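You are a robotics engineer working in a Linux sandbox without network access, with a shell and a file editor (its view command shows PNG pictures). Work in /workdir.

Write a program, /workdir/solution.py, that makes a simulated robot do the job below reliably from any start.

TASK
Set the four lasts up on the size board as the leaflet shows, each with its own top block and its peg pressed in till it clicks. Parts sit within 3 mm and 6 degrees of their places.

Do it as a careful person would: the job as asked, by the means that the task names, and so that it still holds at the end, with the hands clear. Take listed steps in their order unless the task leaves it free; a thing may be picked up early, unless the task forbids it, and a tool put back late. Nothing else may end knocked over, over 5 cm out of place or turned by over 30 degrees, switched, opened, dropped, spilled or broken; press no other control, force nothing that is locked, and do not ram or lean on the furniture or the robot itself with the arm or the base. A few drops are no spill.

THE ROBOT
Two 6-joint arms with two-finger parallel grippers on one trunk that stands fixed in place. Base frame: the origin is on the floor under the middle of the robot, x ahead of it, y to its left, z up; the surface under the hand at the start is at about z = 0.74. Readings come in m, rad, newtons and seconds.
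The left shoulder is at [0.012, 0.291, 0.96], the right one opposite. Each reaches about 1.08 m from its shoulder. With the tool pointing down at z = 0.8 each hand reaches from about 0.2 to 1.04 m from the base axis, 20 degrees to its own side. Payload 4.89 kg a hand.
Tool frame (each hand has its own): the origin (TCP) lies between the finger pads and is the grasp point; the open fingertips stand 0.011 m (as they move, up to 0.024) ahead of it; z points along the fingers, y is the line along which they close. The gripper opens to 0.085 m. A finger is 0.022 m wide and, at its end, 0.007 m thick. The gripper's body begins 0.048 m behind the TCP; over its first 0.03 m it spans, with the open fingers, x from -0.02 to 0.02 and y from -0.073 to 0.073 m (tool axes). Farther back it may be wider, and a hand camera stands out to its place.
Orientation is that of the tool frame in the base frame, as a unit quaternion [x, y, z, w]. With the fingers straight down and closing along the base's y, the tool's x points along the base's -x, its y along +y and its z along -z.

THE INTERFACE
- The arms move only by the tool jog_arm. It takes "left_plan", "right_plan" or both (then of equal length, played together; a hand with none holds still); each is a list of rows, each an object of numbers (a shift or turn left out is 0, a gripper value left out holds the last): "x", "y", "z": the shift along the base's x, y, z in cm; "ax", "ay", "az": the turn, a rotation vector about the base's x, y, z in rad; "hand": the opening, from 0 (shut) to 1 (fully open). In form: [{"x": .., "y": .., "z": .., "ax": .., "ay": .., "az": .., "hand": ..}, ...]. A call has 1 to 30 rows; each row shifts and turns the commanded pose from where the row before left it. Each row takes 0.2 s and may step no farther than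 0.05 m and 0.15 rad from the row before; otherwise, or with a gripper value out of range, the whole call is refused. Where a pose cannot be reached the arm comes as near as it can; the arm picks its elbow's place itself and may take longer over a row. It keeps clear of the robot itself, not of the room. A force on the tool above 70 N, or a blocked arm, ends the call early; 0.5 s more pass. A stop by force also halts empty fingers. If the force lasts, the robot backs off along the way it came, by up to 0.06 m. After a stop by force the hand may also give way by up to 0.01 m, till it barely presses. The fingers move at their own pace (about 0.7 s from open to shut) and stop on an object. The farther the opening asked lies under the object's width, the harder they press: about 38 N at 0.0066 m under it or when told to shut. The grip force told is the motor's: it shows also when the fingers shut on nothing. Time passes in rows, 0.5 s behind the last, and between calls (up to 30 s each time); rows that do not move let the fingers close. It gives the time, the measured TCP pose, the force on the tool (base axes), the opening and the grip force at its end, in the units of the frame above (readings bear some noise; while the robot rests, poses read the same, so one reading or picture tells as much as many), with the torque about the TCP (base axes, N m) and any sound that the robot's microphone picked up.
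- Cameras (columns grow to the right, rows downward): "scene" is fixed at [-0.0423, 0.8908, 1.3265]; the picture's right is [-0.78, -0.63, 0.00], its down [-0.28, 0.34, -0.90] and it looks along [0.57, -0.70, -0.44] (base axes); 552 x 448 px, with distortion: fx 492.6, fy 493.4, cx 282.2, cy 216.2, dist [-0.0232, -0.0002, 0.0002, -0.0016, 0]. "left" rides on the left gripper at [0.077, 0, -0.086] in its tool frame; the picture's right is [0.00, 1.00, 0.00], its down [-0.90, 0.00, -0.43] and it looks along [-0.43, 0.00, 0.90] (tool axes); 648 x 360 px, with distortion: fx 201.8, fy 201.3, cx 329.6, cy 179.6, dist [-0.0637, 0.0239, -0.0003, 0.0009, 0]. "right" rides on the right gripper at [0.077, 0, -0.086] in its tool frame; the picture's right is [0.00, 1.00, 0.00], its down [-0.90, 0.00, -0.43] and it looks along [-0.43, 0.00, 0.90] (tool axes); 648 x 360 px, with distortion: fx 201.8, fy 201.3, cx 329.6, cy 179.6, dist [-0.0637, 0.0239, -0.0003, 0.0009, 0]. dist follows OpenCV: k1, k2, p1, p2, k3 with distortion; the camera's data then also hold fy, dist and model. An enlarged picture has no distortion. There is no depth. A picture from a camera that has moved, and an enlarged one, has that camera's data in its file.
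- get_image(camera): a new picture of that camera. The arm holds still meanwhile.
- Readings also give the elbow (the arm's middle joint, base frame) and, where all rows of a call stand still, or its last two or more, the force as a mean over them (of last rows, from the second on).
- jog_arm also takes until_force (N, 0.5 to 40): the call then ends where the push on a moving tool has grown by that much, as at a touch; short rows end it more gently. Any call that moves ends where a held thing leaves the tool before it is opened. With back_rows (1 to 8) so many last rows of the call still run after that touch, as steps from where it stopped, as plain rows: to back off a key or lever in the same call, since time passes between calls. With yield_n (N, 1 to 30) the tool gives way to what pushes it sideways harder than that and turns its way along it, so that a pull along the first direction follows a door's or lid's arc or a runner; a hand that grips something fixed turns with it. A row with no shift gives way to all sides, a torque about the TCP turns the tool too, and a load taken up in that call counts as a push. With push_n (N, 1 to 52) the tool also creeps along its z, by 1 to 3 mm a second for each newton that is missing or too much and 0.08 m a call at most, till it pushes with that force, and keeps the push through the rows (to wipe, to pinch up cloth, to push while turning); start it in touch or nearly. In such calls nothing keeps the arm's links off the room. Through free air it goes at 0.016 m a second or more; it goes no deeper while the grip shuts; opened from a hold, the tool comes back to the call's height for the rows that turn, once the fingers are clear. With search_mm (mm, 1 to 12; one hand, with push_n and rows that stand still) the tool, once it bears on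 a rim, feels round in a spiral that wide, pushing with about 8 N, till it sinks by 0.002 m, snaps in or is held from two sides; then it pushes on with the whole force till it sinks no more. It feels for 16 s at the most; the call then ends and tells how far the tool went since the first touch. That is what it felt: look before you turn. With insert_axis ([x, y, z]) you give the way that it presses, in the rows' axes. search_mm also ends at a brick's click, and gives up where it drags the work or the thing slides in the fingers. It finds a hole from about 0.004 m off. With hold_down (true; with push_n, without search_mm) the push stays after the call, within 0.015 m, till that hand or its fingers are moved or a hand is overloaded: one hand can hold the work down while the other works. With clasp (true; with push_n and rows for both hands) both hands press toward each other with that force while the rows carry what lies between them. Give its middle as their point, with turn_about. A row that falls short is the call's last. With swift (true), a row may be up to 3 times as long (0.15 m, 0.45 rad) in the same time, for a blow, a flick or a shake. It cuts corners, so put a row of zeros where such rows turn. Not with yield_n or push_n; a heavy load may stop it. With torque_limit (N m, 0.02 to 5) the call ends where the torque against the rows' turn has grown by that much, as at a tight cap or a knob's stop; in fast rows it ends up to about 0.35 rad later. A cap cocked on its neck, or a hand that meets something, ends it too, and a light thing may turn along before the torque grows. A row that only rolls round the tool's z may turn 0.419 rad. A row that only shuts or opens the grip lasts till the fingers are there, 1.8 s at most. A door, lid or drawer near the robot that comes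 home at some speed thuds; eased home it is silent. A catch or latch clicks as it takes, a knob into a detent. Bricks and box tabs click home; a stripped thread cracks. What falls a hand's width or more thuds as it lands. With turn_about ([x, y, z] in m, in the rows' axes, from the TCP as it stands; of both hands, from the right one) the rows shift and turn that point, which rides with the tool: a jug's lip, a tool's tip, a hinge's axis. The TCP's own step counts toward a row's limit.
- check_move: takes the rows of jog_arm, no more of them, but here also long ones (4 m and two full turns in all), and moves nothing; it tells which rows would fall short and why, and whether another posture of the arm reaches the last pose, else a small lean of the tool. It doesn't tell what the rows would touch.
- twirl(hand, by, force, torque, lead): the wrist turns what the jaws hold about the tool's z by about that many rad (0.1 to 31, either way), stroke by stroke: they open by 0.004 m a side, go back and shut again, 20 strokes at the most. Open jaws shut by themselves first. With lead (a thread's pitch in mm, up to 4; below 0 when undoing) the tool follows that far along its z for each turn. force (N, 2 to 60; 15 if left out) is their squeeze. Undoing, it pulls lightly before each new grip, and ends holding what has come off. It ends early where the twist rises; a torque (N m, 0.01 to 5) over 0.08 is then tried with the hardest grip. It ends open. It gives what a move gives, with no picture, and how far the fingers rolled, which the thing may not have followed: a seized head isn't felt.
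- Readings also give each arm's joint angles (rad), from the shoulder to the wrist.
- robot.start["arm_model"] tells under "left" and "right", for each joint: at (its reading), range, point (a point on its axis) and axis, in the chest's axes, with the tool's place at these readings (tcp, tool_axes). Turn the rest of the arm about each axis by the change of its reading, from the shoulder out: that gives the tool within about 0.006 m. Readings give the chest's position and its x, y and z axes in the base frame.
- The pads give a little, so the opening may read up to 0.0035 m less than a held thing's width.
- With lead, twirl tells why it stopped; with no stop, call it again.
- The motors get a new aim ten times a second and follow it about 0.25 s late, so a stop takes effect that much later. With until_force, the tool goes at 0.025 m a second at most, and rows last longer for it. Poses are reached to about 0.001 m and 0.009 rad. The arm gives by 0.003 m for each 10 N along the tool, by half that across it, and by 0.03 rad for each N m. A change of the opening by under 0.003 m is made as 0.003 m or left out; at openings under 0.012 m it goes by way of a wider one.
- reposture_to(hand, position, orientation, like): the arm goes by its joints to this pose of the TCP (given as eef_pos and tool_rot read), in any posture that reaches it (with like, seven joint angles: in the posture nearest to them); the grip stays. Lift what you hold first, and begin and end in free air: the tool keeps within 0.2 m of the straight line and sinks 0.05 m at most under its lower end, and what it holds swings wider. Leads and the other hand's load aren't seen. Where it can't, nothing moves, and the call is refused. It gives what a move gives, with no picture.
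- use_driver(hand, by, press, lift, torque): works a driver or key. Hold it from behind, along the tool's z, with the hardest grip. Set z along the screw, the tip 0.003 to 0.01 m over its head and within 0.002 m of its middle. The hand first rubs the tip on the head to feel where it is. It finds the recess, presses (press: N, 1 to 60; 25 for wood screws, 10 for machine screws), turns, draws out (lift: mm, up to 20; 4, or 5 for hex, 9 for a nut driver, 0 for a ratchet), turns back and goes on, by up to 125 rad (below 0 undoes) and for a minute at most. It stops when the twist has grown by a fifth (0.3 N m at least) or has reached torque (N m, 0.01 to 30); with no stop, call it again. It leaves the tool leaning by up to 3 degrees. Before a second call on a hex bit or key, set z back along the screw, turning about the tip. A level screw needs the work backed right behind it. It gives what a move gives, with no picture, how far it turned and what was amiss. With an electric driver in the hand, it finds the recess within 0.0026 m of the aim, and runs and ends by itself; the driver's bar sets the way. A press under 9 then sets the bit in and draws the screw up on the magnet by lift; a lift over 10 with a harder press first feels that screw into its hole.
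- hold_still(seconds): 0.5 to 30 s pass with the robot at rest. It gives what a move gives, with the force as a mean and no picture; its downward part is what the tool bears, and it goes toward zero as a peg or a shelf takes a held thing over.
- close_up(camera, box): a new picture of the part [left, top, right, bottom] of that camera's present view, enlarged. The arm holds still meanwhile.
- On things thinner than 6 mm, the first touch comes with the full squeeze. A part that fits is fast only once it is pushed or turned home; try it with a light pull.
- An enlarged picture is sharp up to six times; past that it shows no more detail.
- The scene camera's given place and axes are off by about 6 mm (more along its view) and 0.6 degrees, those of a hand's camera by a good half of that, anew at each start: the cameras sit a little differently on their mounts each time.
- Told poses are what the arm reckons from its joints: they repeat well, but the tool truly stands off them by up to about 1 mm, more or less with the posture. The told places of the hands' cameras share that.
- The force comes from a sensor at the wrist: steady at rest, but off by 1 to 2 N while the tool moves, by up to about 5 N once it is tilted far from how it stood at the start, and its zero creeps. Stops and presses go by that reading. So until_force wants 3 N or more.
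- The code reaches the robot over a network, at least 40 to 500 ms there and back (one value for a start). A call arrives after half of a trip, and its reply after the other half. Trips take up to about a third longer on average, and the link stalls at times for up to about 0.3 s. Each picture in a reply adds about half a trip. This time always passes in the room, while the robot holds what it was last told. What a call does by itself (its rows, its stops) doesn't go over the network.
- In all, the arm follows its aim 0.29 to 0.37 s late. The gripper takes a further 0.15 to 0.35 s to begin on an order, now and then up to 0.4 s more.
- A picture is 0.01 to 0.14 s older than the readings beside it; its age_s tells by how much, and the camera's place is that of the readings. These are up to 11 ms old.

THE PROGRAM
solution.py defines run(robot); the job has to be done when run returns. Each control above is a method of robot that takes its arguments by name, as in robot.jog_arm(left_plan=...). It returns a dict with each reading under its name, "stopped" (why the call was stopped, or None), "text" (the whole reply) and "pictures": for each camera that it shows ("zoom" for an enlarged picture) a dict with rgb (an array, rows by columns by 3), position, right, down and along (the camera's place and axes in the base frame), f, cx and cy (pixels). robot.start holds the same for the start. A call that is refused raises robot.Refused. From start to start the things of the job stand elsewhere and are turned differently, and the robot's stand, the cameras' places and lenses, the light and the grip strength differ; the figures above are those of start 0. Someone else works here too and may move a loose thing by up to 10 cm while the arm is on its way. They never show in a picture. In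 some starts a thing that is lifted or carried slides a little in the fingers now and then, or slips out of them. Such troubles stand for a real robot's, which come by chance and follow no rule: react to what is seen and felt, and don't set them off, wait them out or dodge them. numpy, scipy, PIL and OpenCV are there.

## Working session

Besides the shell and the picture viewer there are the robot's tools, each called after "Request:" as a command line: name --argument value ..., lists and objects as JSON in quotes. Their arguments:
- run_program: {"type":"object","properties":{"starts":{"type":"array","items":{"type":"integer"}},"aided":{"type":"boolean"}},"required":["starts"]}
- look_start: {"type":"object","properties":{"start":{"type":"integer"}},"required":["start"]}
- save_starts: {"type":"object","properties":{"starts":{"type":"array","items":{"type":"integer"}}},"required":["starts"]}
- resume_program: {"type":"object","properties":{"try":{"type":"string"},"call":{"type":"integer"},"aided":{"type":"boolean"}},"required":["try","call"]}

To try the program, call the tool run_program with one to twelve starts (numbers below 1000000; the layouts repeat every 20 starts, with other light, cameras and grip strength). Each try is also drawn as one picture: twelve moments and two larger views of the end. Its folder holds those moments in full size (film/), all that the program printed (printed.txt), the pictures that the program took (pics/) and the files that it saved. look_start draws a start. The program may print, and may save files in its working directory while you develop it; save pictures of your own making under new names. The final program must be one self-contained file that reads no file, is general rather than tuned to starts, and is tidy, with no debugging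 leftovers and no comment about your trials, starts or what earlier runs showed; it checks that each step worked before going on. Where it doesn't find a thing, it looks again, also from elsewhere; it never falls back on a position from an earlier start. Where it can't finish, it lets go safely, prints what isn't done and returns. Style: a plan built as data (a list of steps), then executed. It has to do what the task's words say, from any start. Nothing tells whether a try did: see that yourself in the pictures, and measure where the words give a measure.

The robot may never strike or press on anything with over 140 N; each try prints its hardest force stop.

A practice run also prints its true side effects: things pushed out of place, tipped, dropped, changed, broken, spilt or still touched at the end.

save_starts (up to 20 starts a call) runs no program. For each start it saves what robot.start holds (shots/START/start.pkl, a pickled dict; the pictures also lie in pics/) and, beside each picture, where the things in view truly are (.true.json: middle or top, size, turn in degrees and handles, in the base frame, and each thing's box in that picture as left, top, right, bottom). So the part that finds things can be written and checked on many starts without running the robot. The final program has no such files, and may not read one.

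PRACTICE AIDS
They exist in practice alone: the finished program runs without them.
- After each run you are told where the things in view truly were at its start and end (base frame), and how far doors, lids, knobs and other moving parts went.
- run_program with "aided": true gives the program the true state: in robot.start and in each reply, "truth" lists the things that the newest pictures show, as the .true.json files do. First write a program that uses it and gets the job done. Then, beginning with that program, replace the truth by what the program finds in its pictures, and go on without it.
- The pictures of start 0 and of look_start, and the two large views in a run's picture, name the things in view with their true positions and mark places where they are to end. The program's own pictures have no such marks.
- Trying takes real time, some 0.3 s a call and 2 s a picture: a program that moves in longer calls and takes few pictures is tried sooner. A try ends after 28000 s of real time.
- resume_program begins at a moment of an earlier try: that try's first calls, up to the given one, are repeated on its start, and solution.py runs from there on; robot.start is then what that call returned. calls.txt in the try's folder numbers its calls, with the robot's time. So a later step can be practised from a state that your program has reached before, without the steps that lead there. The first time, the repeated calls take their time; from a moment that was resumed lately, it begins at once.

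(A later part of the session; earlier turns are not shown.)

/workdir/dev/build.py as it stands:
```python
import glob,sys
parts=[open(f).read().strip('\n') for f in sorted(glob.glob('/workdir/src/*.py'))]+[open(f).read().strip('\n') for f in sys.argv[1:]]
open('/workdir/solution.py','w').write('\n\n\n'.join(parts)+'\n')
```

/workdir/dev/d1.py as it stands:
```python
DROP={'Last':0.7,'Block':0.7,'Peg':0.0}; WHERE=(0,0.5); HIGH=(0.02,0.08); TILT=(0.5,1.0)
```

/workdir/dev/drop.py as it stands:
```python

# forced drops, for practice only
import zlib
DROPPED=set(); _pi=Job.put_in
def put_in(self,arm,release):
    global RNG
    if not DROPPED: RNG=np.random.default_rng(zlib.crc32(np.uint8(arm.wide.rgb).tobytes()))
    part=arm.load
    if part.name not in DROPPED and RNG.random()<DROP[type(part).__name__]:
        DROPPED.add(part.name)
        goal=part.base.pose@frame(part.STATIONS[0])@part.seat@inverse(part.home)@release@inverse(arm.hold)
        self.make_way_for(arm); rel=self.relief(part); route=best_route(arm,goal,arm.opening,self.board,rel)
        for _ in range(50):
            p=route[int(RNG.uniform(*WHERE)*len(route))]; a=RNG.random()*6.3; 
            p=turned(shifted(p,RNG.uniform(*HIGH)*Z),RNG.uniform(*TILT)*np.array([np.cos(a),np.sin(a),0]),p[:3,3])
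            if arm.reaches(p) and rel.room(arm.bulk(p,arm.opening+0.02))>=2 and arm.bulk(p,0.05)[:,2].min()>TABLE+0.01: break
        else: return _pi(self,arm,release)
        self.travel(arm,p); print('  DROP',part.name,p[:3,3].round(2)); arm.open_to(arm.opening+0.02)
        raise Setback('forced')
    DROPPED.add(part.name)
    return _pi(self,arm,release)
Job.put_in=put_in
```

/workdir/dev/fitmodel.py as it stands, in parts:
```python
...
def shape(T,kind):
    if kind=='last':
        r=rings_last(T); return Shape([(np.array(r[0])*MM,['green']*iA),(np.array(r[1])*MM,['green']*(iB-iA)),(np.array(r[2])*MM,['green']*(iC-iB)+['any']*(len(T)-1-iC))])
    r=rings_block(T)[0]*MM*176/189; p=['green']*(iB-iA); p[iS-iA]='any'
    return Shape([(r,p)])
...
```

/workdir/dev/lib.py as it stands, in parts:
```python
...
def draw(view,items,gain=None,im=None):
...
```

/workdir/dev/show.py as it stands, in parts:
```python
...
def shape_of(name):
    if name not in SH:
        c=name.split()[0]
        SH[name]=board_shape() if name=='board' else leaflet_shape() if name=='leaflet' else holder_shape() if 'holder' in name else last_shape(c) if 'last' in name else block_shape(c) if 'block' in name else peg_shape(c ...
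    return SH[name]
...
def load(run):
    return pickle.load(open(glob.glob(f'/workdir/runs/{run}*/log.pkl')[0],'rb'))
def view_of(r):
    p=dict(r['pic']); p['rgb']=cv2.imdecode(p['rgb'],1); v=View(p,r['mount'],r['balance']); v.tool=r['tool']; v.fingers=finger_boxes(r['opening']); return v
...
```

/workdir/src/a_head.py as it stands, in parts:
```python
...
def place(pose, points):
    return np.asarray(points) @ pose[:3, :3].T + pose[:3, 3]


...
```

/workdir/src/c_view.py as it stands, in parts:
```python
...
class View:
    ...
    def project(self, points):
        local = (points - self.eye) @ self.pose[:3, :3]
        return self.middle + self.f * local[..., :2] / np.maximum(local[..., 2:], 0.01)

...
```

```bash
cd /workdir && echo "DROP={'Last':0.5,'Block':0.6,'Peg':0.6}; WHERE=(0.6,1.0); HIGH=(0.0,0.04); TILT=(0.0,0.6)" > dev/d1.py && python3 dev/build.py dev/dbg.py dev/d1.py dev/drop.py && python3 -c "
import solution" && rm -f dbg.txt
```

```text
(no output)
```

Request:
run_program --starts '[63,66,68,69,70,72]' --aided true

```text
start 63: the program ran to its end; ended at 1107 s after 504 calls; force stops 0; side effects: none; picture: runs/021_start63/film.png
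truly, at the start (base frame, m): red-toed last middle [0.802, -0.274, 0.77], turned 136.0 degrees; red-striped top block middle [0.787, 0.414, 0.758], turned 44.0 degrees; yellow-toed last middle [0.506, 0.339, 0.773], turned 2.0 degrees; yellow-striped top block middle [0.646, -0.431, 0.759], turned -150.0 degrees; blue-toed last middle [0.492, -0.224, 0.775], turned -167.0 degrees; blue-striped top block middle [0.611, 0.618, 0.761], turned 85.0 degrees; white-toed last middle [0.605, 0.431, 0.778], turned -2.0 degrees; white-striped top block middle [0.666, -0.24, 0.762], turned -5.0 degrees; locking peg middle [0.504, 0.521, 0.746], turned 163.0 degrees; locking peg middle [0.524, -0.378, 0.746], turned 162.0 degrees; locking peg middle [0.589, -0.343, 0.778], turned -90.0 degrees; locking peg middle [0.645, 0.523, 0.78], turned -90.0 degrees; last leaflet middle [0.872, 0.073, 0.873], turned -90.0 degrees
truly, at the end (base frame, m): red-toed last middle [0.576, 0.222, 0.78], turned -1.0 degrees; red-striped top block middle [0.571, 0.223, 0.792], turned -1.0 degrees; yellow-toed last middle [0.581, 0.137, 0.783], turned 0.0 degrees; yellow-striped top block middle [0.575, 0.138, 0.796], turned 0.0 degrees; blue-toed last middle [0.588, 0.049, 0.785], turned 1.0 degrees; blue-striped top block middle [0.582, 0.051, 0.8], turned 1.0 degrees; white-toed last middle [0.595, -0.042, 0.788], turned 0.0 degrees; white-striped top block middle [0.588, -0.04, 0.803], turned 0.0 degrees; locking peg middle [0.557, 0.224, 0.795], turned -163.0 degrees; locking peg middle [0.561, 0.139, 0.799], turned 35.0 degrees; locking peg middle [0.566, 0.051, 0.802], turned 78.0 degrees; locking peg middle [0.572, -0.04, 0.806], turned -139.0 degrees

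start 66: the program ran to its end; ended at 1393 s after 638 calls; force stops 1, the hardest at 70 N; side effects: none; picture: runs/021_start66/film.png
truly, at the start (base frame, m): red-toed last middle [0.515, -0.441, 0.77], turned 84.0 degrees; red-striped top block middle [0.824, 0.227, 0.758], turned -102.0 degrees; yellow-toed last middle [0.591, 0.227, 0.773], turned 5.0 degrees; yellow-striped top block middle [0.749, -0.401, 0.759], turned -111.0 degrees; blue-toed last middle [0.582, -0.263, 0.775], turned -172.0 degrees; blue-striped top block middle [0.876, 0.328, 0.761], turned -40.0 degrees; white-toed last middle [0.584, 0.389, 0.778], turned 130.0 degrees; white-striped top block middle [0.73, -0.301, 0.762], turned 100.0 degrees; locking peg middle [0.766, 0.118, 0.746], turned 7.0 degrees; locking peg middle [0.619, -0.373, 0.746], turned -102.0 degrees; locking peg middle [0.639, -0.443, 0.778], turned -90.0 degrees; locking peg middle [0.695, 0.423, 0.78], turned -90.0 degrees; last leaflet middle [0.904, -0.06, 0.873], turned -87.0 degrees
truly, at the end (base frame, m): red-toed last middle [0.625, 0.121, 0.78], turned 0.0 degrees; red-striped top block middle [0.62, 0.122, 0.792], turned 0.0 degrees; yellow-toed last middle [0.631, 0.037, 0.783], turned 0.0 degrees; yellow-striped top block middle [0.626, 0.038, 0.796], turned 0.0 degrees; blue-toed last middle [0.638, -0.052, 0.785], turned 0.0 degrees; blue-striped top block middle [0.632, -0.05, 0.8], turned 0.0 degrees; white-toed last middle [0.647, -0.142, 0.788], turned 0.0 degrees; white-striped top block middle [0.641, -0.14, 0.803], turned 0.0 degrees; locking peg middle [0.606, 0.123, 0.795], turned 86.0 degrees; locking peg middle [0.611, 0.039, 0.799], turned -155.0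 degrees; locking peg middle [0.616, -0.049, 0.802], turned -138.0 degrees; locking peg middle [0.623, -0.139, 0.806], turned 91.0 degrees

start 68: the program ran to its end; ended at 1083 s after 457 calls; force stops 0; side effects: none; picture: runs/021_start68/film.png
truly, at the start (base frame, m): red-toed last middle [0.685, -0.354, 0.77], turned 159.0 degrees; red-striped top block middle [0.829, 0.033, 0.758], turned -43.0 degrees; yellow-toed last middle [0.697, 0.251, 0.773], turned -6.0 degrees; yellow-striped top block middle [0.937, -0.435, 0.759], turned -158.0 degrees; blue-toed last middle [0.683, -0.246, 0.775], turned 0.0 degrees; blue-striped top block middle [0.837, 0.197, 0.761], turned -96.0 degrees; white-toed last middle [0.905, 0.361, 0.778], turned -102.0 degrees; white-striped top block middle [0.919, -0.296, 0.762], turned 141.0 degrees; locking peg middle [0.565, 0.398, 0.746], turned 13.0 degrees; locking peg middle [0.855, -0.417, 0.746], turned -9.0 degrees; locking peg middle [0.689, -0.443, 0.778], turned -90.0 degrees; locking peg middle [0.745, 0.423, 0.78], turned -90.0 degrees
truly, at the end (base frame, m): red-toed last middle [0.675, 0.123, 0.78], turned 0.0 degrees; red-striped top block middle [0.67, 0.124, 0.792], turned 0.0 degrees; yellow-toed last middle [0.681, 0.037, 0.783], turned 0.0 degrees; yellow-striped top block middle [0.676, 0.038, 0.796], turned 0.0 degrees; blue-toed last middle [0.688, -0.051, 0.785], turned 0.0 degrees; blue-striped top block middle [0.681, -0.05, 0.8], turned 0.0 degrees; white-toed last middle [0.696, -0.141, 0.788], turned 0.0 degrees; white-striped top block middle [0.689, -0.14, 0.803], turned 1.0 degrees; locking peg middle [0.656, 0.124, 0.795], turned -132.0 degrees; locking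 peg middle [0.661, 0.039, 0.799], turned -144.0 degrees; locking peg middle [0.666, -0.049, 0.802], turned 17.0 degrees; locking peg middle [0.673, -0.139, 0.806], turned -57.0 degrees

start 69: the program ran to its end; ended at 1349 s after 574 calls; force stops 1, the hardest at 70 N; side effects: none; picture: runs/021_start69/film.png
truly, at the start (base frame, m): red-toed last middle [0.717, -0.308, 0.77], turned 0.0 degrees; red-striped top block middle [0.659, 0.567, 0.758], turned -58.0 degrees; yellow-toed last middle [0.744, 0.295, 0.773], turned 168.0 degrees; yellow-striped top block middle [0.713, -0.462, 0.759], turned -146.0 degrees; blue-toed last middle [0.686, -0.212, 0.775], turned 6.0 degrees; blue-striped top block middle [0.917, 0.492, 0.761], turned 39.0 degrees; white-toed last middle [0.671, 0.425, 0.778], turned -18.0 degrees; white-striped top block middle [0.954, -0.194, 0.762], turned -72.0 degrees; locking peg middle [0.833, 0.467, 0.746], turned -72.0 degrees; locking peg middle [0.599, -0.312, 0.746], turned -121.0 degrees; locking peg middle [0.739, -0.393, 0.778], turned -90.0 degrees; locking peg middle [0.795, 0.473, 0.78], turned -90.0 degrees
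truly, at the end (base frame, m): red-toed last middle [0.725, 0.172, 0.78], turned 0.0 degrees; red-striped top block middle [0.719, 0.173, 0.792], turned 0.0 degrees; yellow-toed last middle [0.732, 0.087, 0.783], turned 0.0 degrees; yellow-striped top block middle [0.726, 0.088, 0.796], turned 0.0 degrees; blue-toed last middle [0.739, -0.002, 0.785], turned 0.0 degrees; blue-striped top block middle [0.732, -0.001, 0.8], turned 0.0 degrees; white-toed last middle [0.746, -0.091, 0.788], turned 0.0 degrees; white-striped top block middle [0.739, -0.091, 0.803], turned 0.0 degrees; locking peg middle [0.706, 0.174, 0.795], turned 12.0 degrees; locking peg middle [0.712, 0.089, 0.799], turned -130.0 degrees; locking peg middle [0.717, 0.0, 0.802], turned -6.0 degrees; locking peg middle [0.722, -0.089, 0.806], turned -164.0 degrees

start 70: the program ran to its end; ended at 1487 s after 559 calls; force stops 0; side effects: none; picture: runs/021_start70/film.png
truly, at the start (base frame, m): red-toed last middle [0.714, -0.201, 0.77], turned 33.0 degrees; red-striped top block middle [0.702, 0.359, 0.758], turned -82.0 degrees; yellow-toed last middle [0.949, 0.451, 0.773], turned -39.0 degrees; yellow-striped top block middle [0.999, -0.156, 0.759], turned 87.0 degrees; blue-toed last middle [0.871, -0.251, 0.775], turned -87.0 degrees; blue-striped top block middle [0.786, 0.43, 0.761], turned 128.0 degrees; white-toed last middle [0.501, 0.348, 0.778], turned 146.0 degrees; white-striped top block middle [0.662, -0.378, 0.762], turned -159.0 degrees; locking peg middle [0.619, 0.621, 0.746], turned -169.0 degrees; locking peg middle [0.664, -0.1, 0.746], turned -132.0 degrees; locking peg middle [0.739, -0.343, 0.778], turned -90.0 degrees; locking peg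 middle [0.795, 0.523, 0.78], turned -90.0 degrees
truly, at the end (base frame, m): 
Not done: set the blue peg in its place
Not done: press the blue peg in till it clicks
Not done: set the yellow peg in its place
Not done: press the yellow peg in till it clicks
Not done: set the red peg in its place
Not done: press the red peg in till it clicks
Not done: look the board over

start 72: the program ran to its end; ended at 1750 s after 756 calls; force stops 0; side effects: none; picture: runs/021_start72/film.png
truly, at the start (base frame, m): red-toed last middle [0.448, -0.351, 0.77], turned -84.0 degrees; red-striped top block middle [0.628, 0.398, 0.758], turned -96.0 degrees; yellow-toed last middle [0.588, 0.275, 0.773], turned 1.0 degrees; yellow-striped top block middle [0.642, -0.194, 0.759], turned -153.0 degrees; blue-toed last middle [0.488, -0.2, 0.775], turned 173.0 degrees; blue-striped top block middle [0.891, 0.299, 0.761], turned 1.0 degrees; white-toed last middle [0.383, 0.394, 0.778], turned 122.0 degrees; white-striped top block middle [0.825, -0.345, 0.762], turned -44.0 degrees; locking peg middle [0.61, 0.512, 0.746], turned -104.0 degrees; locking peg middle [0.75, -0.438, 0.746], turned -80.0 degrees; locking peg middle [0.589, -0.393, 0.778], turned -90.0 degrees; locking peg middle [0.645, 0.473, 0.78], turned -90.0 degrees; last leaflet middle [0.844, 0.038, 0.873], turned -92.0 degrees
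truly, at the end (base frame, m): red-toed last middle [0.576, 0.172, 0.78], turned 0.0 degrees; red-striped top block middle [0.57, 0.173, 0.792], turned 0.0 degrees; yellow-toed last middle [0.583, 0.086, 0.783], turned 1.0 degrees; yellow-striped top block middle [0.577, 0.088, 0.796], turned 0.0 degrees; blue-toed last middle [0.588, -0.001, 0.785], turned 0.0 degrees; blue-striped top block middle [0.581, 0.0, 0.8], turned 1.0 degrees; white-toed last middle [0.595, -0.092, 0.788], turned 0.0 degrees; white-striped top block middle [0.588, -0.091, 0.803], turned 0.0 degrees; locking peg middle [0.557, 0.174, 0.795], turned 155.0 degrees; locking peg middle [0.563, 0.088, 0.799], turned -176.0 degrees; locking peg middle [0.566, 0.001, 0.802], turned -23.0 degrees; locking peg middle [0.571, -0.09, 0.806], turned 50.0 degrees
```

```bash
cd /workdir; python3 dev/story.py 021
```

```text
##### 021_start63
white last: [l c0.7 t0 h w58 @41] slid#21(-4.4 -0.6 2.9 0.4 -2.4 2.6) slid#22(-3.7 1.3 15.4 0.2 0 1.1) unseated#23(white last 0.84 0 -0.3 -0.1 -0.3 1.6 -0.2) unseated#24(white last 0.85 -0.4 -0.3 -0.1 0.2 1.6 -0.3) #24(0.58 -0.04 0.772 up 0 0 1) [l c1.3 t1 t w58 @66]
blue last: [r c0.4 t14 t w54 @86] DROP #33(0.36 0.02 0.76 up 0 0 1) [l c1.1 t14 h w54 @108] !the blue last is not where it was #36(0.34 0.08 0.76 up 0 0 1) [r c1.1 t14 t w54 @118]
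yellow last: [l c0.7 t0 h w50 @139] SLIP #45(0.53 0.39 0.765 up 0.1 -1 -0.2) [l c6.9 t15 h w49 @158] down13 #49(0.36 0.40 0.759 up 0 0 1) [l c1.2 t0 h w50 @177]
blue peg: [r c0.0 t0 h w16 @323] DROP #88(0.48 0.06 0.744 up -0.5 0.1 0.8) !there is no way to take the blue peg #93(0.45 0.05 0.752 up -0.9 -0.4 -0.2) [l c2.7 t49 h w16 @357]
yellow peg: [r c0.7 t39 h w16 @387] DROP #102(0.77 0.13 0.75 up -1 0 0.1) [l c9.0 t3 t w15 @415] down18 #109(0.71 0.39 0.749 up -0.7 0.7 0.1) [l c0.7 t40 h w16 @435]
##### 021_start66
white last: [l c3.5 t0 t w28 @36] slid#18(2.1 -0.3 3.5 -0.2 -18.2 2.3) DROP #19(0.46 -0.03 0.769 up 0.1 -0.1 1) [l c0.1 t8 t w58 @55]
red last: [r c0.0 t0 t w46 @117] SLIP down55 #38(0.42 0.25 0.757 up 0 0 1) [l c0.7 t0 h w46 @140] SLIP #41(0.41 0.25 0.757 up 0 0 1) [l c1.2 t0 h w46 @155]
blue block: [l c0.6 t0 t w35 @192] slid#55(2 0.4 3.2 0.2 -0.9 -1.1)
yellow block: [r c0.6 t0 t w33 @213] DROP #60:no #62(0.27 0.01 0.757 up -0.6 0 -0.8) [l c6.0 t58 h w39 @253] down15 #70(0.41 0.09 0.755 up 0 0 1) [l c0.6 t0 t w33 @272]
red block: [l c1.7 t0 h w30 @290] DROP #79(0.71 0.24 0.762 up 1 0 0) [l c6.4 t45 t w34 @312] down15 #85(0.62 0.29 0.753 up 0 0 1) [l c2.2 t0 h w30 @331]
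white peg: [l c0.0 t0 h w16 @349] DROP #94(0.44 -0.06 0.748 up -1 0.1 0.1) [r c0.1 t19 h w16 @372] slid#99(-1.9 0 4.4 0 -9.7 0) miss28 miss28 miss28 slid#106(5 0.1 -6.1 0.1 3.7 0.5) miss27 STOP( hand): the force on the tool passed its limit at 70 N (the )
blue peg: [r c0.0 t0 t w16 @425] DROP #113(0.53 -0.03 0.744 up -0.6 0.2 0.8) !there is no way to take the blue peg #118(0.45 -0.37 0.748 up -1 0.1 0.1) [r c1.2 t39 h w16 @457]
yellow peg: [r c0.7 t40 h w16 @486] DROP #127(0.49 -0.01 0.748 up -0.9 0.4 0.1) [r c8.3 t30 t w15 @509] down15 #133(0.42 -0.01 0.748 up -1 0.1 0.1) [l c0.7 t39 h w16 @530]
red peg: [l c9.5 t6 t w15 @559] SLIP #142(0.74 0.19 0.748 up -1 -0.1 0.1) [l c9.5 t6 h w15 @578] down15 #147(0.77 0.29 0.748 up -1 -0.1 0.1) [l c0.7 t39 h w16 @597]
##### 021_start68
white last: [l c0.4 t0 t w58 @36] DROP SLIP #19(0.53 -0.12 0.776 up 0.2 -0.9 -0.2) [r c7.1 t19 t w55 @57] down13 #23(0.48 -0.37 0.762 up 0 0 1) [r c0.7 t0 h w58 @76]
blue last: [r c2.1 t14 h w54 @96] DROP #32(0.53 -0.04 0.77 up 0.1 0 1) [l c0.5 t7 t w54 @114]
white block: [r c1.3 t0 h w38 @174] DROP #51(0.50 -0.14 0.757 up 0 0 1) [r c1.0 t0 h w38 @192]
red block: [l c8.0 t9 h w30 @249] slid#69(0.2 -1.7 -1 -6.8 0.1 0.5)
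white peg: [l c0.2 t14 t w16 @270] DROP #75(0.43 0.02 0.748 up -1 0.1 0.1) [r c0.7 t40 h w16 @290]
yellow peg: [r c0.3 t29 h w16 @345] DROP #89(0.52 0.09 0.747 up -0.9 0.4 0.1) [l c0.3 t29 h w16 @367]
red peg: [l c0.7 t39 h w16 @395] slid#98(-3.3 -0.1 6.2 -0.1 -6.6 0.3) DROP #99(0.46 0.10 0.748 up -1 -0.1 0.1) [l c1.2 t39 h w16 @414]
##### 021_start69
white last: [l c0.2 t0 t w58 @36] DROP #19(0.55 0.00 0.767 up 0 -0.2 1) [r c0.7 t11 h w58 @58]
yellow last: [l c0.0 t0 t w50 @95] DROP #33(0.74 0.15 0.772 up 0 0 1) [l c1.2 t0 h w50 @115]
white block: [r c3.9 t9 h w38 @152] slid#47(0.3 2.3 -0.2 6.1 0.1 2.5)
blue block: [l c0.9 t0 h w35 @170] DROP #52(0.82 0.04 0.772 up 0.1 -1 -0.2) [l c8.2 t15 h w57 @202] down16 #60(0.82 0.34 0.758 up 0.1 -1 -0.2) [l c5.8 t56 h w57 @221] down15 #64(0.82 0.34 0.756 up 0 0 1) [l c1.0 t0 h w35 @240]
yellow block: [r c0.0 t0 t w33 @259] DROP #73(0.57 -0.08 0.758 up 0.1 1 -0.2) [r c5.6 t30 h w53 @280] down15 #77(0.51 -0.05 0.755 up 0 0 1) [l c0.6 t0 h w33 @299]
blue peg: [r c0.0 t0 t w16 @366] DROP #96(0.53 0.07 0.748 up -1 0.1 0.1) [l c0.3 t29 h w16 @398] STOP(hand): the force on the tool passed its limit at 70 N (the r)
yellow peg: [r c0.7 t39 h w16 @425] DROP #108(0.64 0.13 0.755 up -0.3 -0.3 0.9) [l c3.7 t16 h w16 @459] slid#114(2.4 -0.3 -0.3 -5.1 -17.5 -1.7) unseen#115 !the yellow peg is not to be seen in the fingers down5 #116(0.50 0.08 0.748 up -1 0.1 0.1) [l c1.2 t40 h w16 @483]
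red peg: [l c1.7 t19 h w16 @511] DROP #125(0.88 0.32 0.748 up -1 -0.1 0.1) [l c2.9 t39 h w16 @531]
##### 021_start70
white last: [l c0.0 t0 t w58 @36] unseated#21(white last 0.82 0.7 -0.5 0.9 0.2 1.2 0.4) unseated#22(white last 0.90 0 -0.2 -0.2 -0.2 1.7 0.4) #22(0.73 -0.04 0.772 up 0 0 1) [r c1.7 t1 h w58 @61]
blue last: [r c0.4 t14 t w54 @79] DROP unseated#31(blue last 0.61 7.6 5 1.5 0.2 -0.3 -8.8) #31(0.73 0.06 0.774 up 0 0 1) [l c1.3 t15 h w54 @105]
yellow last: [l c1.7 t0 h w50 @125] DROP #41(0.75 0.25 0.773 up 0 0 1) [l c1.2 t0 h w50 @143]
blue block: [l c0.5 t0 h w35 @199] DROP #60(0.99 -0.16 0.759 up 0.1 1 -0.2) [r c9.1 t30 h w57 @219] !the blue block is not where it was #63(1.00 -0.16 0.758 up 1 -0.2 0) [r c7.9 t32 h w49 @231] !the blue block is not where it was #66(0.78 0.03 0.788 up 0.2 1 -0.2) [l c7.7 t45 h w57 @241] !the blue block is not where it was #69(0.57 0.03 0.758 up -0.6 0 -0.8) [r c6.3 t45 h w43 @254] down14 #73(0.52 -0.05 0.756 up 0 0 1) [r c0.0 t0 t w35 @276] SLIP #77(0.50 -0.02 0.756 up 0 0 1) [r c0.5 t0 t w35 @293]
yellow block: [r c6.8 t31 t w33 @312] down16 #86(0.86 -0.21 0.755 up 0 0 1) [r c0.0 t0 t w33 @332] DROP #90(0.57 0.08 0.755 up 0 0 1) [l c0.5 t0 h w33 @352] SLIP #94(0.62 0.10 0.768 up 0 0 1) [l c2.0 t0 h w33 @375]
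red block: [l c1.1 t0 h w30 @393] SLIP #106(0.71 0.31 0.753 up 0 0 1) [l c3.1 t0 h w30 @412]
white peg: [l c0.0 t0 h w16 @430] DROP #116(0.57 -0.04 0.747 up -1 -0.2 0.2) [r c0.0 t0 h w16 @449] down9 unseated#120(white peg 0.47 -0.6 0.2 -5.8 -0.4 -0.3 0) #120(0.50 -0.05 0.748 up -1 0.1 0.1) [r c0.7 t39 h w16 @468]
blue peg: [r c0.0 t0 t w16 @496] DROP #129(0.63 0.05 0.746 up -0.7 -0.1 0.7) !there is no way to take the blue peg #134(0.63 0.06 0.743 up -0.5 -0.2 0.9) !there is no way to take the blue peg #136(0.64 0.06 0.746 up -0.7 -0.2 0.7) !there is no way to take the blue peg #138(0.63 0.05 0.752 up -0.9 0.2 -0.3) !there is no way to take the blue peg #140(0.81 0.05 0.771 up -0.8 0 0.6) !there is no way to take the blue peg #142(0.64 0.06 0.753 up -1 0 -0.2) !there is no way to take the blue peg #144(0.63 0.05 0.743 up -0.6 -0.2 0.8) !there is no way to take the blue peg #146(0.63 0.05 0.746 up -0.7 -0.2 0.7) !there is no way to take the blue peg #148(0.81 0.04 0.766 up -0.7 0 0.7) !there is no way to take the blue peg
##### 021_start72
white last: [l c0.0 t0 t w58 @46] DROP
blue last: [r c0.4 t14 t w54 @67] !the blue last is not where it was #28(0.40 -0.23 0.76 up 0 0 1) [r c0.9 t14 t w54 @77] DROP #32(0.42 0.00 0.769 up 0.1 0 1) [l c1.1 t8 h w54 @98]
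yellow last: [l c1.2 t0 h w50 @116] DROP unseated#41(yellow last 0.63 0.8 11.3 1.5 4.4 0.4 14.8) #41(0.57 0.10 0.771 up 0 0.1 1) [l c2.3 t5 t w24 @139]
white block: [r c0.5 t0 h w38 @180] DROP #56(0.59 -0.08 0.804 up 0.2 0 1) [l c0.9 t2 t w38 @203] slid#61(7.7 -0.5 -0.7 0 8.2 1.5) !the white block has shifted too far in the fingers down16 #64(0.36 -0.11 0.757 up 0 0 1) [r c1.0 t0 h w38 @231]
blue block: [l c2.2 t14 h w57 @249] down16 #73(0.52 0.34 0.756 up 0 0 1) [l c0.0 t0 t w35 @269]
yellow block: [r c1.6 t0 t w33 @288] DROP #82(0.42 0.11 0.757 up -0.6 0 -0.8) [l c4.9 t44 t w39 @313] down14 #87(0.36 0.09 0.764 up 1 0 0) [l c5.0 t59 t w33 @333] slid#90(4.3 -0.4 0 0.3 -5.2 0.5) down16 #91(0.36 0.09 0.755 up 0 0 1) [l c1.7 t0 h w33 @352]
white peg: [l c0.0 t0 h w16 @388] DROP #105(0.40 -0.10 0.746 up -0.9 0.5 0.1) [r c0.7 t39 h w16 @406] slid#108(-5.4 -0.4 13.3 0 -18.1 -0.3) slid#109(-1.4 0.3 -5.3 -0.4 10.8 -0.2) !the white block is not to be seen in its place down5 #112(0.80 -0.17 0.748 up -1 0.1 0.1) !there is no way to take the white peg #114(0.56 -0.27 0.738 up -0.7 -0.2 0.7) [r c0.6 t19 h w16 @438] !the white block is not to be seen in its place down-0F #121(0.46 -0.26 0.748 up -0.8 0.6 0.2) [l c2.0 t39 h w16 @464] slid#124(-5.4 -0.5 4.6 0.7 -0.7 -2.5) !the white block is not to be seen in its place down8 unseated#129(white peg 0.47 0.8 0.2 4.5 -0.2 1.8 0) #129(0.66 -0.26 0.748 up -1 0.1 0.1) [r c2.7 t40 h w16 @496]
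yellow peg: [r c0.1 t19 t w16 @551] DROP #143(0.71 -0.11 0.748 up -1 0.1 0.1) unseated#145(white last 0.86 3.3 -0.2 -0.5 0.1 0 -0.1) unseated#146(white last 0.80 3.7 -0.2 -0.4 0 0 0.4) [r c11.0 t6 t w15 @578] SLIP !the fingers missed the yellow peg unseated#150(white last 0.73 3.1 -0.5 -0.6 -0.8 -0.1 0.8) white last#150(0.58 -0.09 0.771 up 0 0 1)
white last: [l c3.7 t1 t w28 @592] yellow peg#161(0.71 -0.11 0.748 up -1 0.1 0.1)
yellow peg: [r c11.5 t6 t w15 @641] down15 #165(0.61 -0.26 0.748 up -1 0.1 0.1) [l c1.2 t40 h w16 @660]
red peg: [l c1.8 t50 h w16 @692] DROP #174(0.65 0.27 0.748 up -1 -0.1 0.1) [r c1.2 t39 h w16 @713]
```

```bash
cd /workdir && python3 dev/show.py 021_start70 128 129 130 131 132 133 134 135 136 && sed -n '/call 36$/,/call 79$/p' runs/021_start70/dbg.txt | cut -c1-150
```

```text
== white last left cost 0.0 tilt 0 cam t w 58 [0.51 0.34 0.76] t 97.4 call 36
  #17 confirm last 0.91 1.00 -0.2 0.3 0 0 0 0.1
  #18 hold 0.86/0.86 0.4 -0.1 0.3 -0.2 0.1 0.1 open 57.6 
  #19 hold 0.87/0.87 -0.1 -0.2 0.1 0.1 0.1 0 open 57.6 
  #19 take_aim board 0.97 0.53 -1.2 0.2 0 0 0 0
  #20 hold 0.87/0.87 0 -0.1 0 0.1 0.1 0.1 open 57.6 
  #20 take_aim board 0.93 0.49 -1.7 0.8 0 0 0 -0.1
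  feel put_in True left 3.3 [ 0.6 -0.3 -1.6]
  #21 seated white last NO base 0.97 own 0.82 0.7 -0.5 0.9 0.2 1.2 0.4
  #22 seated white last NO base 0.98 own 0.90 0 -0.2 -0.2 -0.2 1.7 0.4
  find white last True [22, 23] ([0.733, -0.04, 0.772], 'up', array([-0.03,  0.01,  1.  ]))
== white last right cost 1.7 tilt 1 cam h w 58 [ 0.73 -0.04  0.77] t 168.8 call 61
  #24 confirm last 0.76 1.00 0.7 -0.5 0 0 0 -0.2
  #25 hold 0.85/0.85 0.9 -0.2 -1.4 0.7 0.1 -0.4 open 58.3 
  #26 hold 0.85/0.85 0.4 -0.4 -0.4 0.3 0.1 0.3 open 58.3 
  #26 take_aim board 0.96 0.53 0.3 0.4 0 0 0 0
  #27 hold 0.83/0.83 0.1 0 0 0.1 0 -0.2 open 58.3 
  #27 take_aim board 0.98 0.45 0.2 0.1 0 0 0 0
  feel put_in True left 2.6 [-0.5  0.  -1.7]
  #28 seated white last True base 0.94 own 0.79 1.2 0.6 -1.2 -0.2 0.1 0
== blue last right cost 0.4 tilt 14 cam t w 54 [ 0.87 -0.24  0.76] t 208.3 call 79
```

View /workdir/pics/a.png

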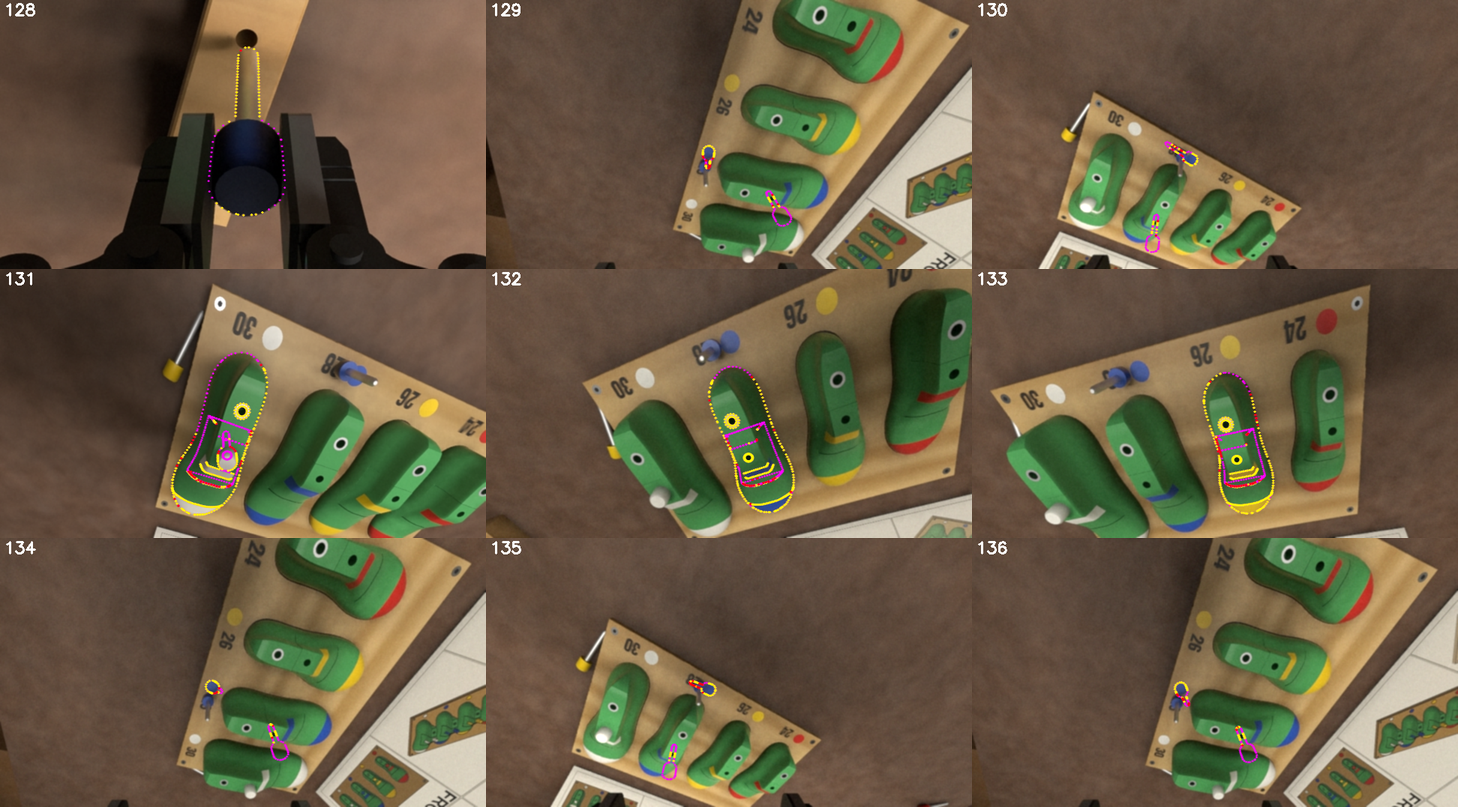

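```bash
cd /workdir && sed -n '/call 372$/,/call 425$/p' runs/021_start66/dbg.txt | cut -c1-170; echo; sed -n '/call 398$/,/call 425$/p' runs/021_start69/dbg.txt | cut -c1-170;  python3 dev/show.py 021_start66 98 99 100 101 105 106 107 108 109
```

```text
== white peg right cost 0.1 tilt 19 cam h w 16 [ 0.44 -0.06  0.75] t 845.0 call 372
  #98 confirm peg 0.97 1.00 0.3 -0.1 0 0 0 -0.4
  #99 hold 0.67/0.94 -1.9 0 4.4 0 -9.7 0 open 15.6 
  #100 hold 0.89/0.89 0.2 0.1 -0.2 0.1 0.4 -0.5 open 15.6 
  #100 take_aim block 0.92 1.00 -0.2 0.3 0 0 0 0
  #101 hold 0.89/0.89 0.1 0 -0.3 0 0.3 0.1 open 15.6 
  #101 take_aim block 0.54 1.00 -0.9 0.5 0 0 0 0
  feel put_in True left 28.2 [-0.5 -0.4  1.6]
  #102 hold 0.90/0.90 0.1 0.1 -0.1 0 0.3 -0.2 open 15.6 
  #102 take_aim block 0.92 1.00 -0.7 0.4 0 0 0 0
  #103 hold 0.88/0.88 0 0 -0.2 0 0.2 0 open 15.6 
  #103 take_aim block 0.74 1.00 -1.1 0.5 0 0 0 0
  feel put_in True left 28.3 [-0.8 -0.2  2.4]
  #104 hold 0.90/0.90 0.1 0 -0.1 0 0.1 0 open 15.6 
  #104 take_aim block 0.92 1.00 -1.3 0.6 0 0 0 0
  #105 hold 0.81/0.81 0.1 0 -0.2 0 0.2 -0.1 open 15.6 
  #105 take_aim block 0.62 1.00 -1.2 0.8 0 0 0 0
  feel put_in True left 28.1 [-1.1 -0.3  1.4]
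  #106 hold 0.72/0.92 5 0.1 -6.1 0.1 3.7 0.5 open 15.6 
  #106 take_aim block 0.92 1.00 -1 0.6 0 0 0 0
  #107 hold 0.93/0.93 0.1 0 0 0 0.1 0 open 15.6 
  #107 take_aim block 0.92 1.00 -1.1 0.7 0 0 0 0
  feel put_in True left 26.6 [-1.1  0.7  1.8]
  #108 hold 0.93/0.93 0 -0.1 -0.2 0 0.3 0.1 open 15.6 
  #108 take_aim block 0.92 1.00 -1.2 0.5 0 0 0 0
  #109 hold 0.96/0.96 0 0.1 0 0 0.1 -0.1 open 15.6 
  #109 take_aim block 0.92 1.00 -1.3 0.6 0 0 0 0
  feel put_in True left 6.6 [-1.2 -0.3  1.2]
  #110 seated white peg True base 0.00 own 0.94 0.7 -0.6 6.3 0.6 0.3 0
  feel press True left 37.3 [ 0.8  0.  -0.7]
  push 15 [888.8]
  push 22 [881.9]
  push 30 [872.2]
  push 38 [864.7]
  SOUND heard: snap 'snap'
  STOP stopped in row 5 (right hand): the force on the tool passed its limit at 70 N (the reading [ 0.62 -0.14  0.86] t 914.8
  push 38 [864.5]
== blue peg right cost 0.0 tilt 0 cam t w 16 [ 0.64 -0.44  0.79] t 919.3 call 425

== blue peg left cost 0.3 tilt 29 cam h w 16 [0.53 0.07 0.75] t 935.5 call 398
  #101 confirm peg 0.93 1.00 0.3 -1.1 0 0 0 0.6
  #102 hold 0.77/0.88 0.4 0.2 0.3 0 0.2 -0.2 open 16.1 
  #103 hold 0.92/0.92 0 0 0.1 0 0.3 0.3 open 16.1 
  #103 take_aim block 0.92 1.00 -0.9 1.1 0 0 0 0
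  #104 hold 0.90/0.90 -0.1 0 0 0 0.2 0 open 16.1 
  #104 take_aim block 0.92 1.00 -1 1.3 0 0 0 0
  feel put_in True left 4.3 [-1.2 -0.4 -3.8]
  #105 seated blue peg True base 0.00 own 0.93 0.7 1.4 7.3 0.5 -0.1 0
  feel press True left 33.0 [0.4 1.3 1.6]
  push 15 [883.5]
  push 22 [877.6]
  push 30 [860.5]
  SOUND heard: snap 'snap'
  push 30 [858.2]
  STOP stopped in row 4 (left hand): the force on the tool passed its limit at 70 N (the readings [ 0.72 -0.    0.86] t 987.1
== yellow peg right cost 0.7 tilt 39 cam h w 16 [ 0.59 -0.3   0.75] t 988.9 call 425
```

View /workdir/pics/a.png

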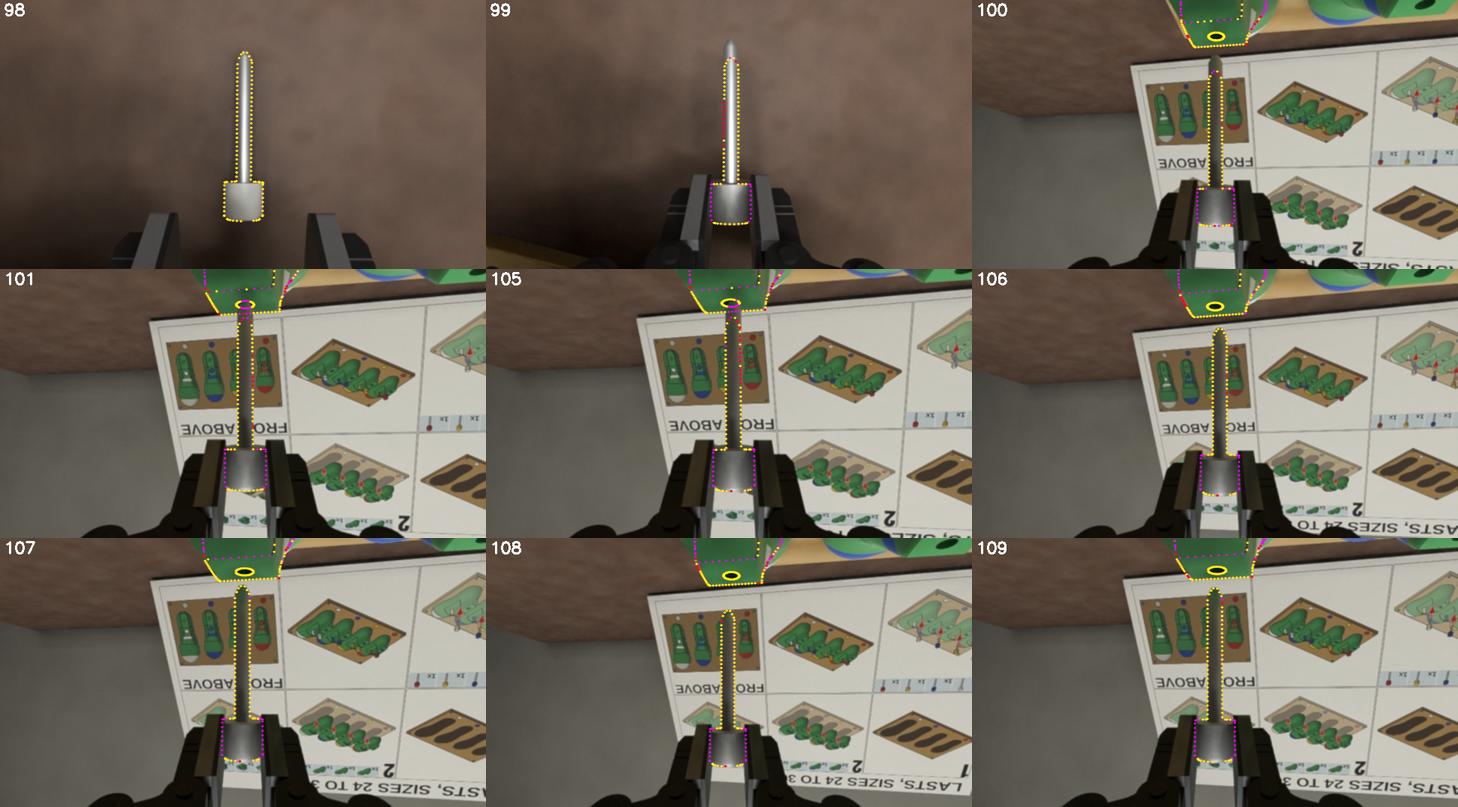

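```bash
cd /workdir && grep -n "push_n" runs/021_start68/calls.txt | head -5 | cut -c1-200; n=$(grep -n "push_n" runs/021_start68/calls.txt | head -1 | cut -d: -f1); sed -n "$((n-3)),$((n+6))p" runs/021_start68/calls.txt | cut -c1-220; sed -n '/call 290$/,/call 345$/p' runs/021_start68/dbg.txt | grep -E "push|SOUND|press|seated" | head -8; grep -c "passed its limit" runs/01[1-9]*/dbg.txt | grep -v ":0"; python3 dev/show.py 021_start72 107 108 109 110 118 119 124 125 126
```

```text
  #81 seated white peg True base 0.00 own 0.81 -0.5 -0.1 0.6 0.2 -0.3 0
  feel press True left 34.2 [ 0.2 -0.6  0.2]
  push 15 [887.8]
  push 22 [872.0]
  push 30 [864.4]
  SOUND heard: snap 'snap'
  push 30 [864.4]
  #86 seated blue peg True base 0.50 own 0.77 0.6 0.8 -8.3 0.1 -0.5 0sed: invalid option -- '3'
Usage: sed [OPTION]... {script-only-if-no-other-script} [input-file]...

  -n, --quiet, --silent
                 suppress automatic printing of pattern space
      --debug
                 annotate program execution
  -e script, --expression=script
                 add the script to the commands to be executed
  -f script-file, --file=script-file
                 add the contents of script-file to the commands to be executed
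  --follow-symlinks
                 follow symlinks when processing in place
  -i[SUFFIX], --in-place[=SUFFIX]
                 edit files in place (makes backup if SUFFIX supplied)
  -l N, --line-length=N
                 specify the desired line-wrap length for the 'l' command
  --posix
                 disable all GNU extensions.
  -E, -r, --regexp-extended
                 use extended regular expressions in the script
                 (for portability use POSIX -E).
  -s, --separate
                 consider files as separate rather than as a single,
                 continuous long stream.
      --sandbox
                 operate in sandbox mode (disable e/r/w commands).
  -u, --unbuffered
                 load minimal amounts of data from the input files and flush
                 the output buffers more often
  -z, --null-data
                 separate lines by NUL characters
      --help     display this help and exit
      --version  output version information and exit

If no -e, --expression, -f, or --file option is given, then the first
non-option argument is taken as the sed script to interpret.  All
remaining arguments are names of input files; if no input files are
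specified, then the standard input is read.

GNU sed home page: <https://www.gnu.org/software/sed/>.
General help using GNU software: <https://www.gnu.org/gethelp/>.
```

View /workdir/pics/a.png

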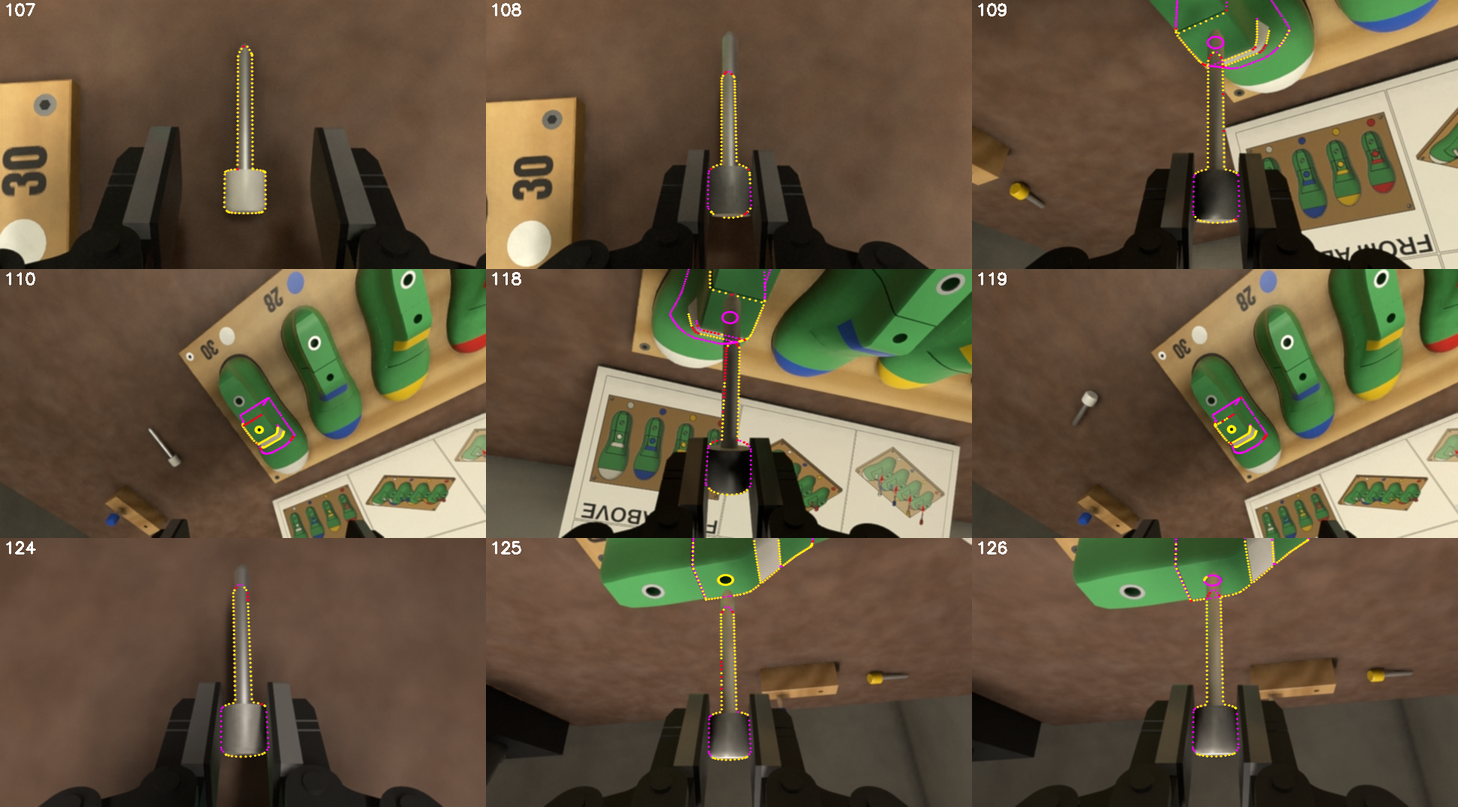

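```bash
cd /workdir && grep -E "^  #(108|117|124) " runs/021_start72/dbg.txt; cat > /tmp/v.py <<'EOF'
import sys; sys.path.insert(0,'/workdir/dev')
from show import *
ims=[]
for run,k in (('021_start72',108),('021_start72',124),('021_start66',99)):
    r=load(run)[k]; v=view_of(r); _,n,p,q=r['fits'][0]; sh=shape_of(n)
    px=v.project(place(p,sh.points)); lo=np.int32(px.min(0)-30).clip(0); hi=np.int32(px.max(0)+30)
    for items in ([],[(sh,p)],[(sh,q)]):
        im=draw(v,items)[lo[1]:hi[1],lo[0]:hi[0]]; im=cv2.resize(im,(int(im.shape[1]*700/im.shape[0]),700),interpolation=cv2.INTER_CUBIC); ims.append(im)
cv2.imwrite('/workdir/pics/a.png',np.hstack(ims)[...,::-1])
EOF
python3 /tmp/v.py; head -3 runs/021_start68/calls.txt | cut -c1-200
```

```text
  #108 hold 0.64/0.91 -5.4 -0.4 13.3 0 -18.1 -0.3 open 16.0 
  #117 hold 0.87/0.87 -0.1 0.3 -0.1 -0.9 0.2 1.8 open 16.0 
  #124 hold 0.69/0.93 -5.4 -0.5 4.6 0.7 -0.7 -2.5 open 15.5 
1 2.8 s jog_arm
2 4.8 s jog_arm
3 5.0 s close_up
```

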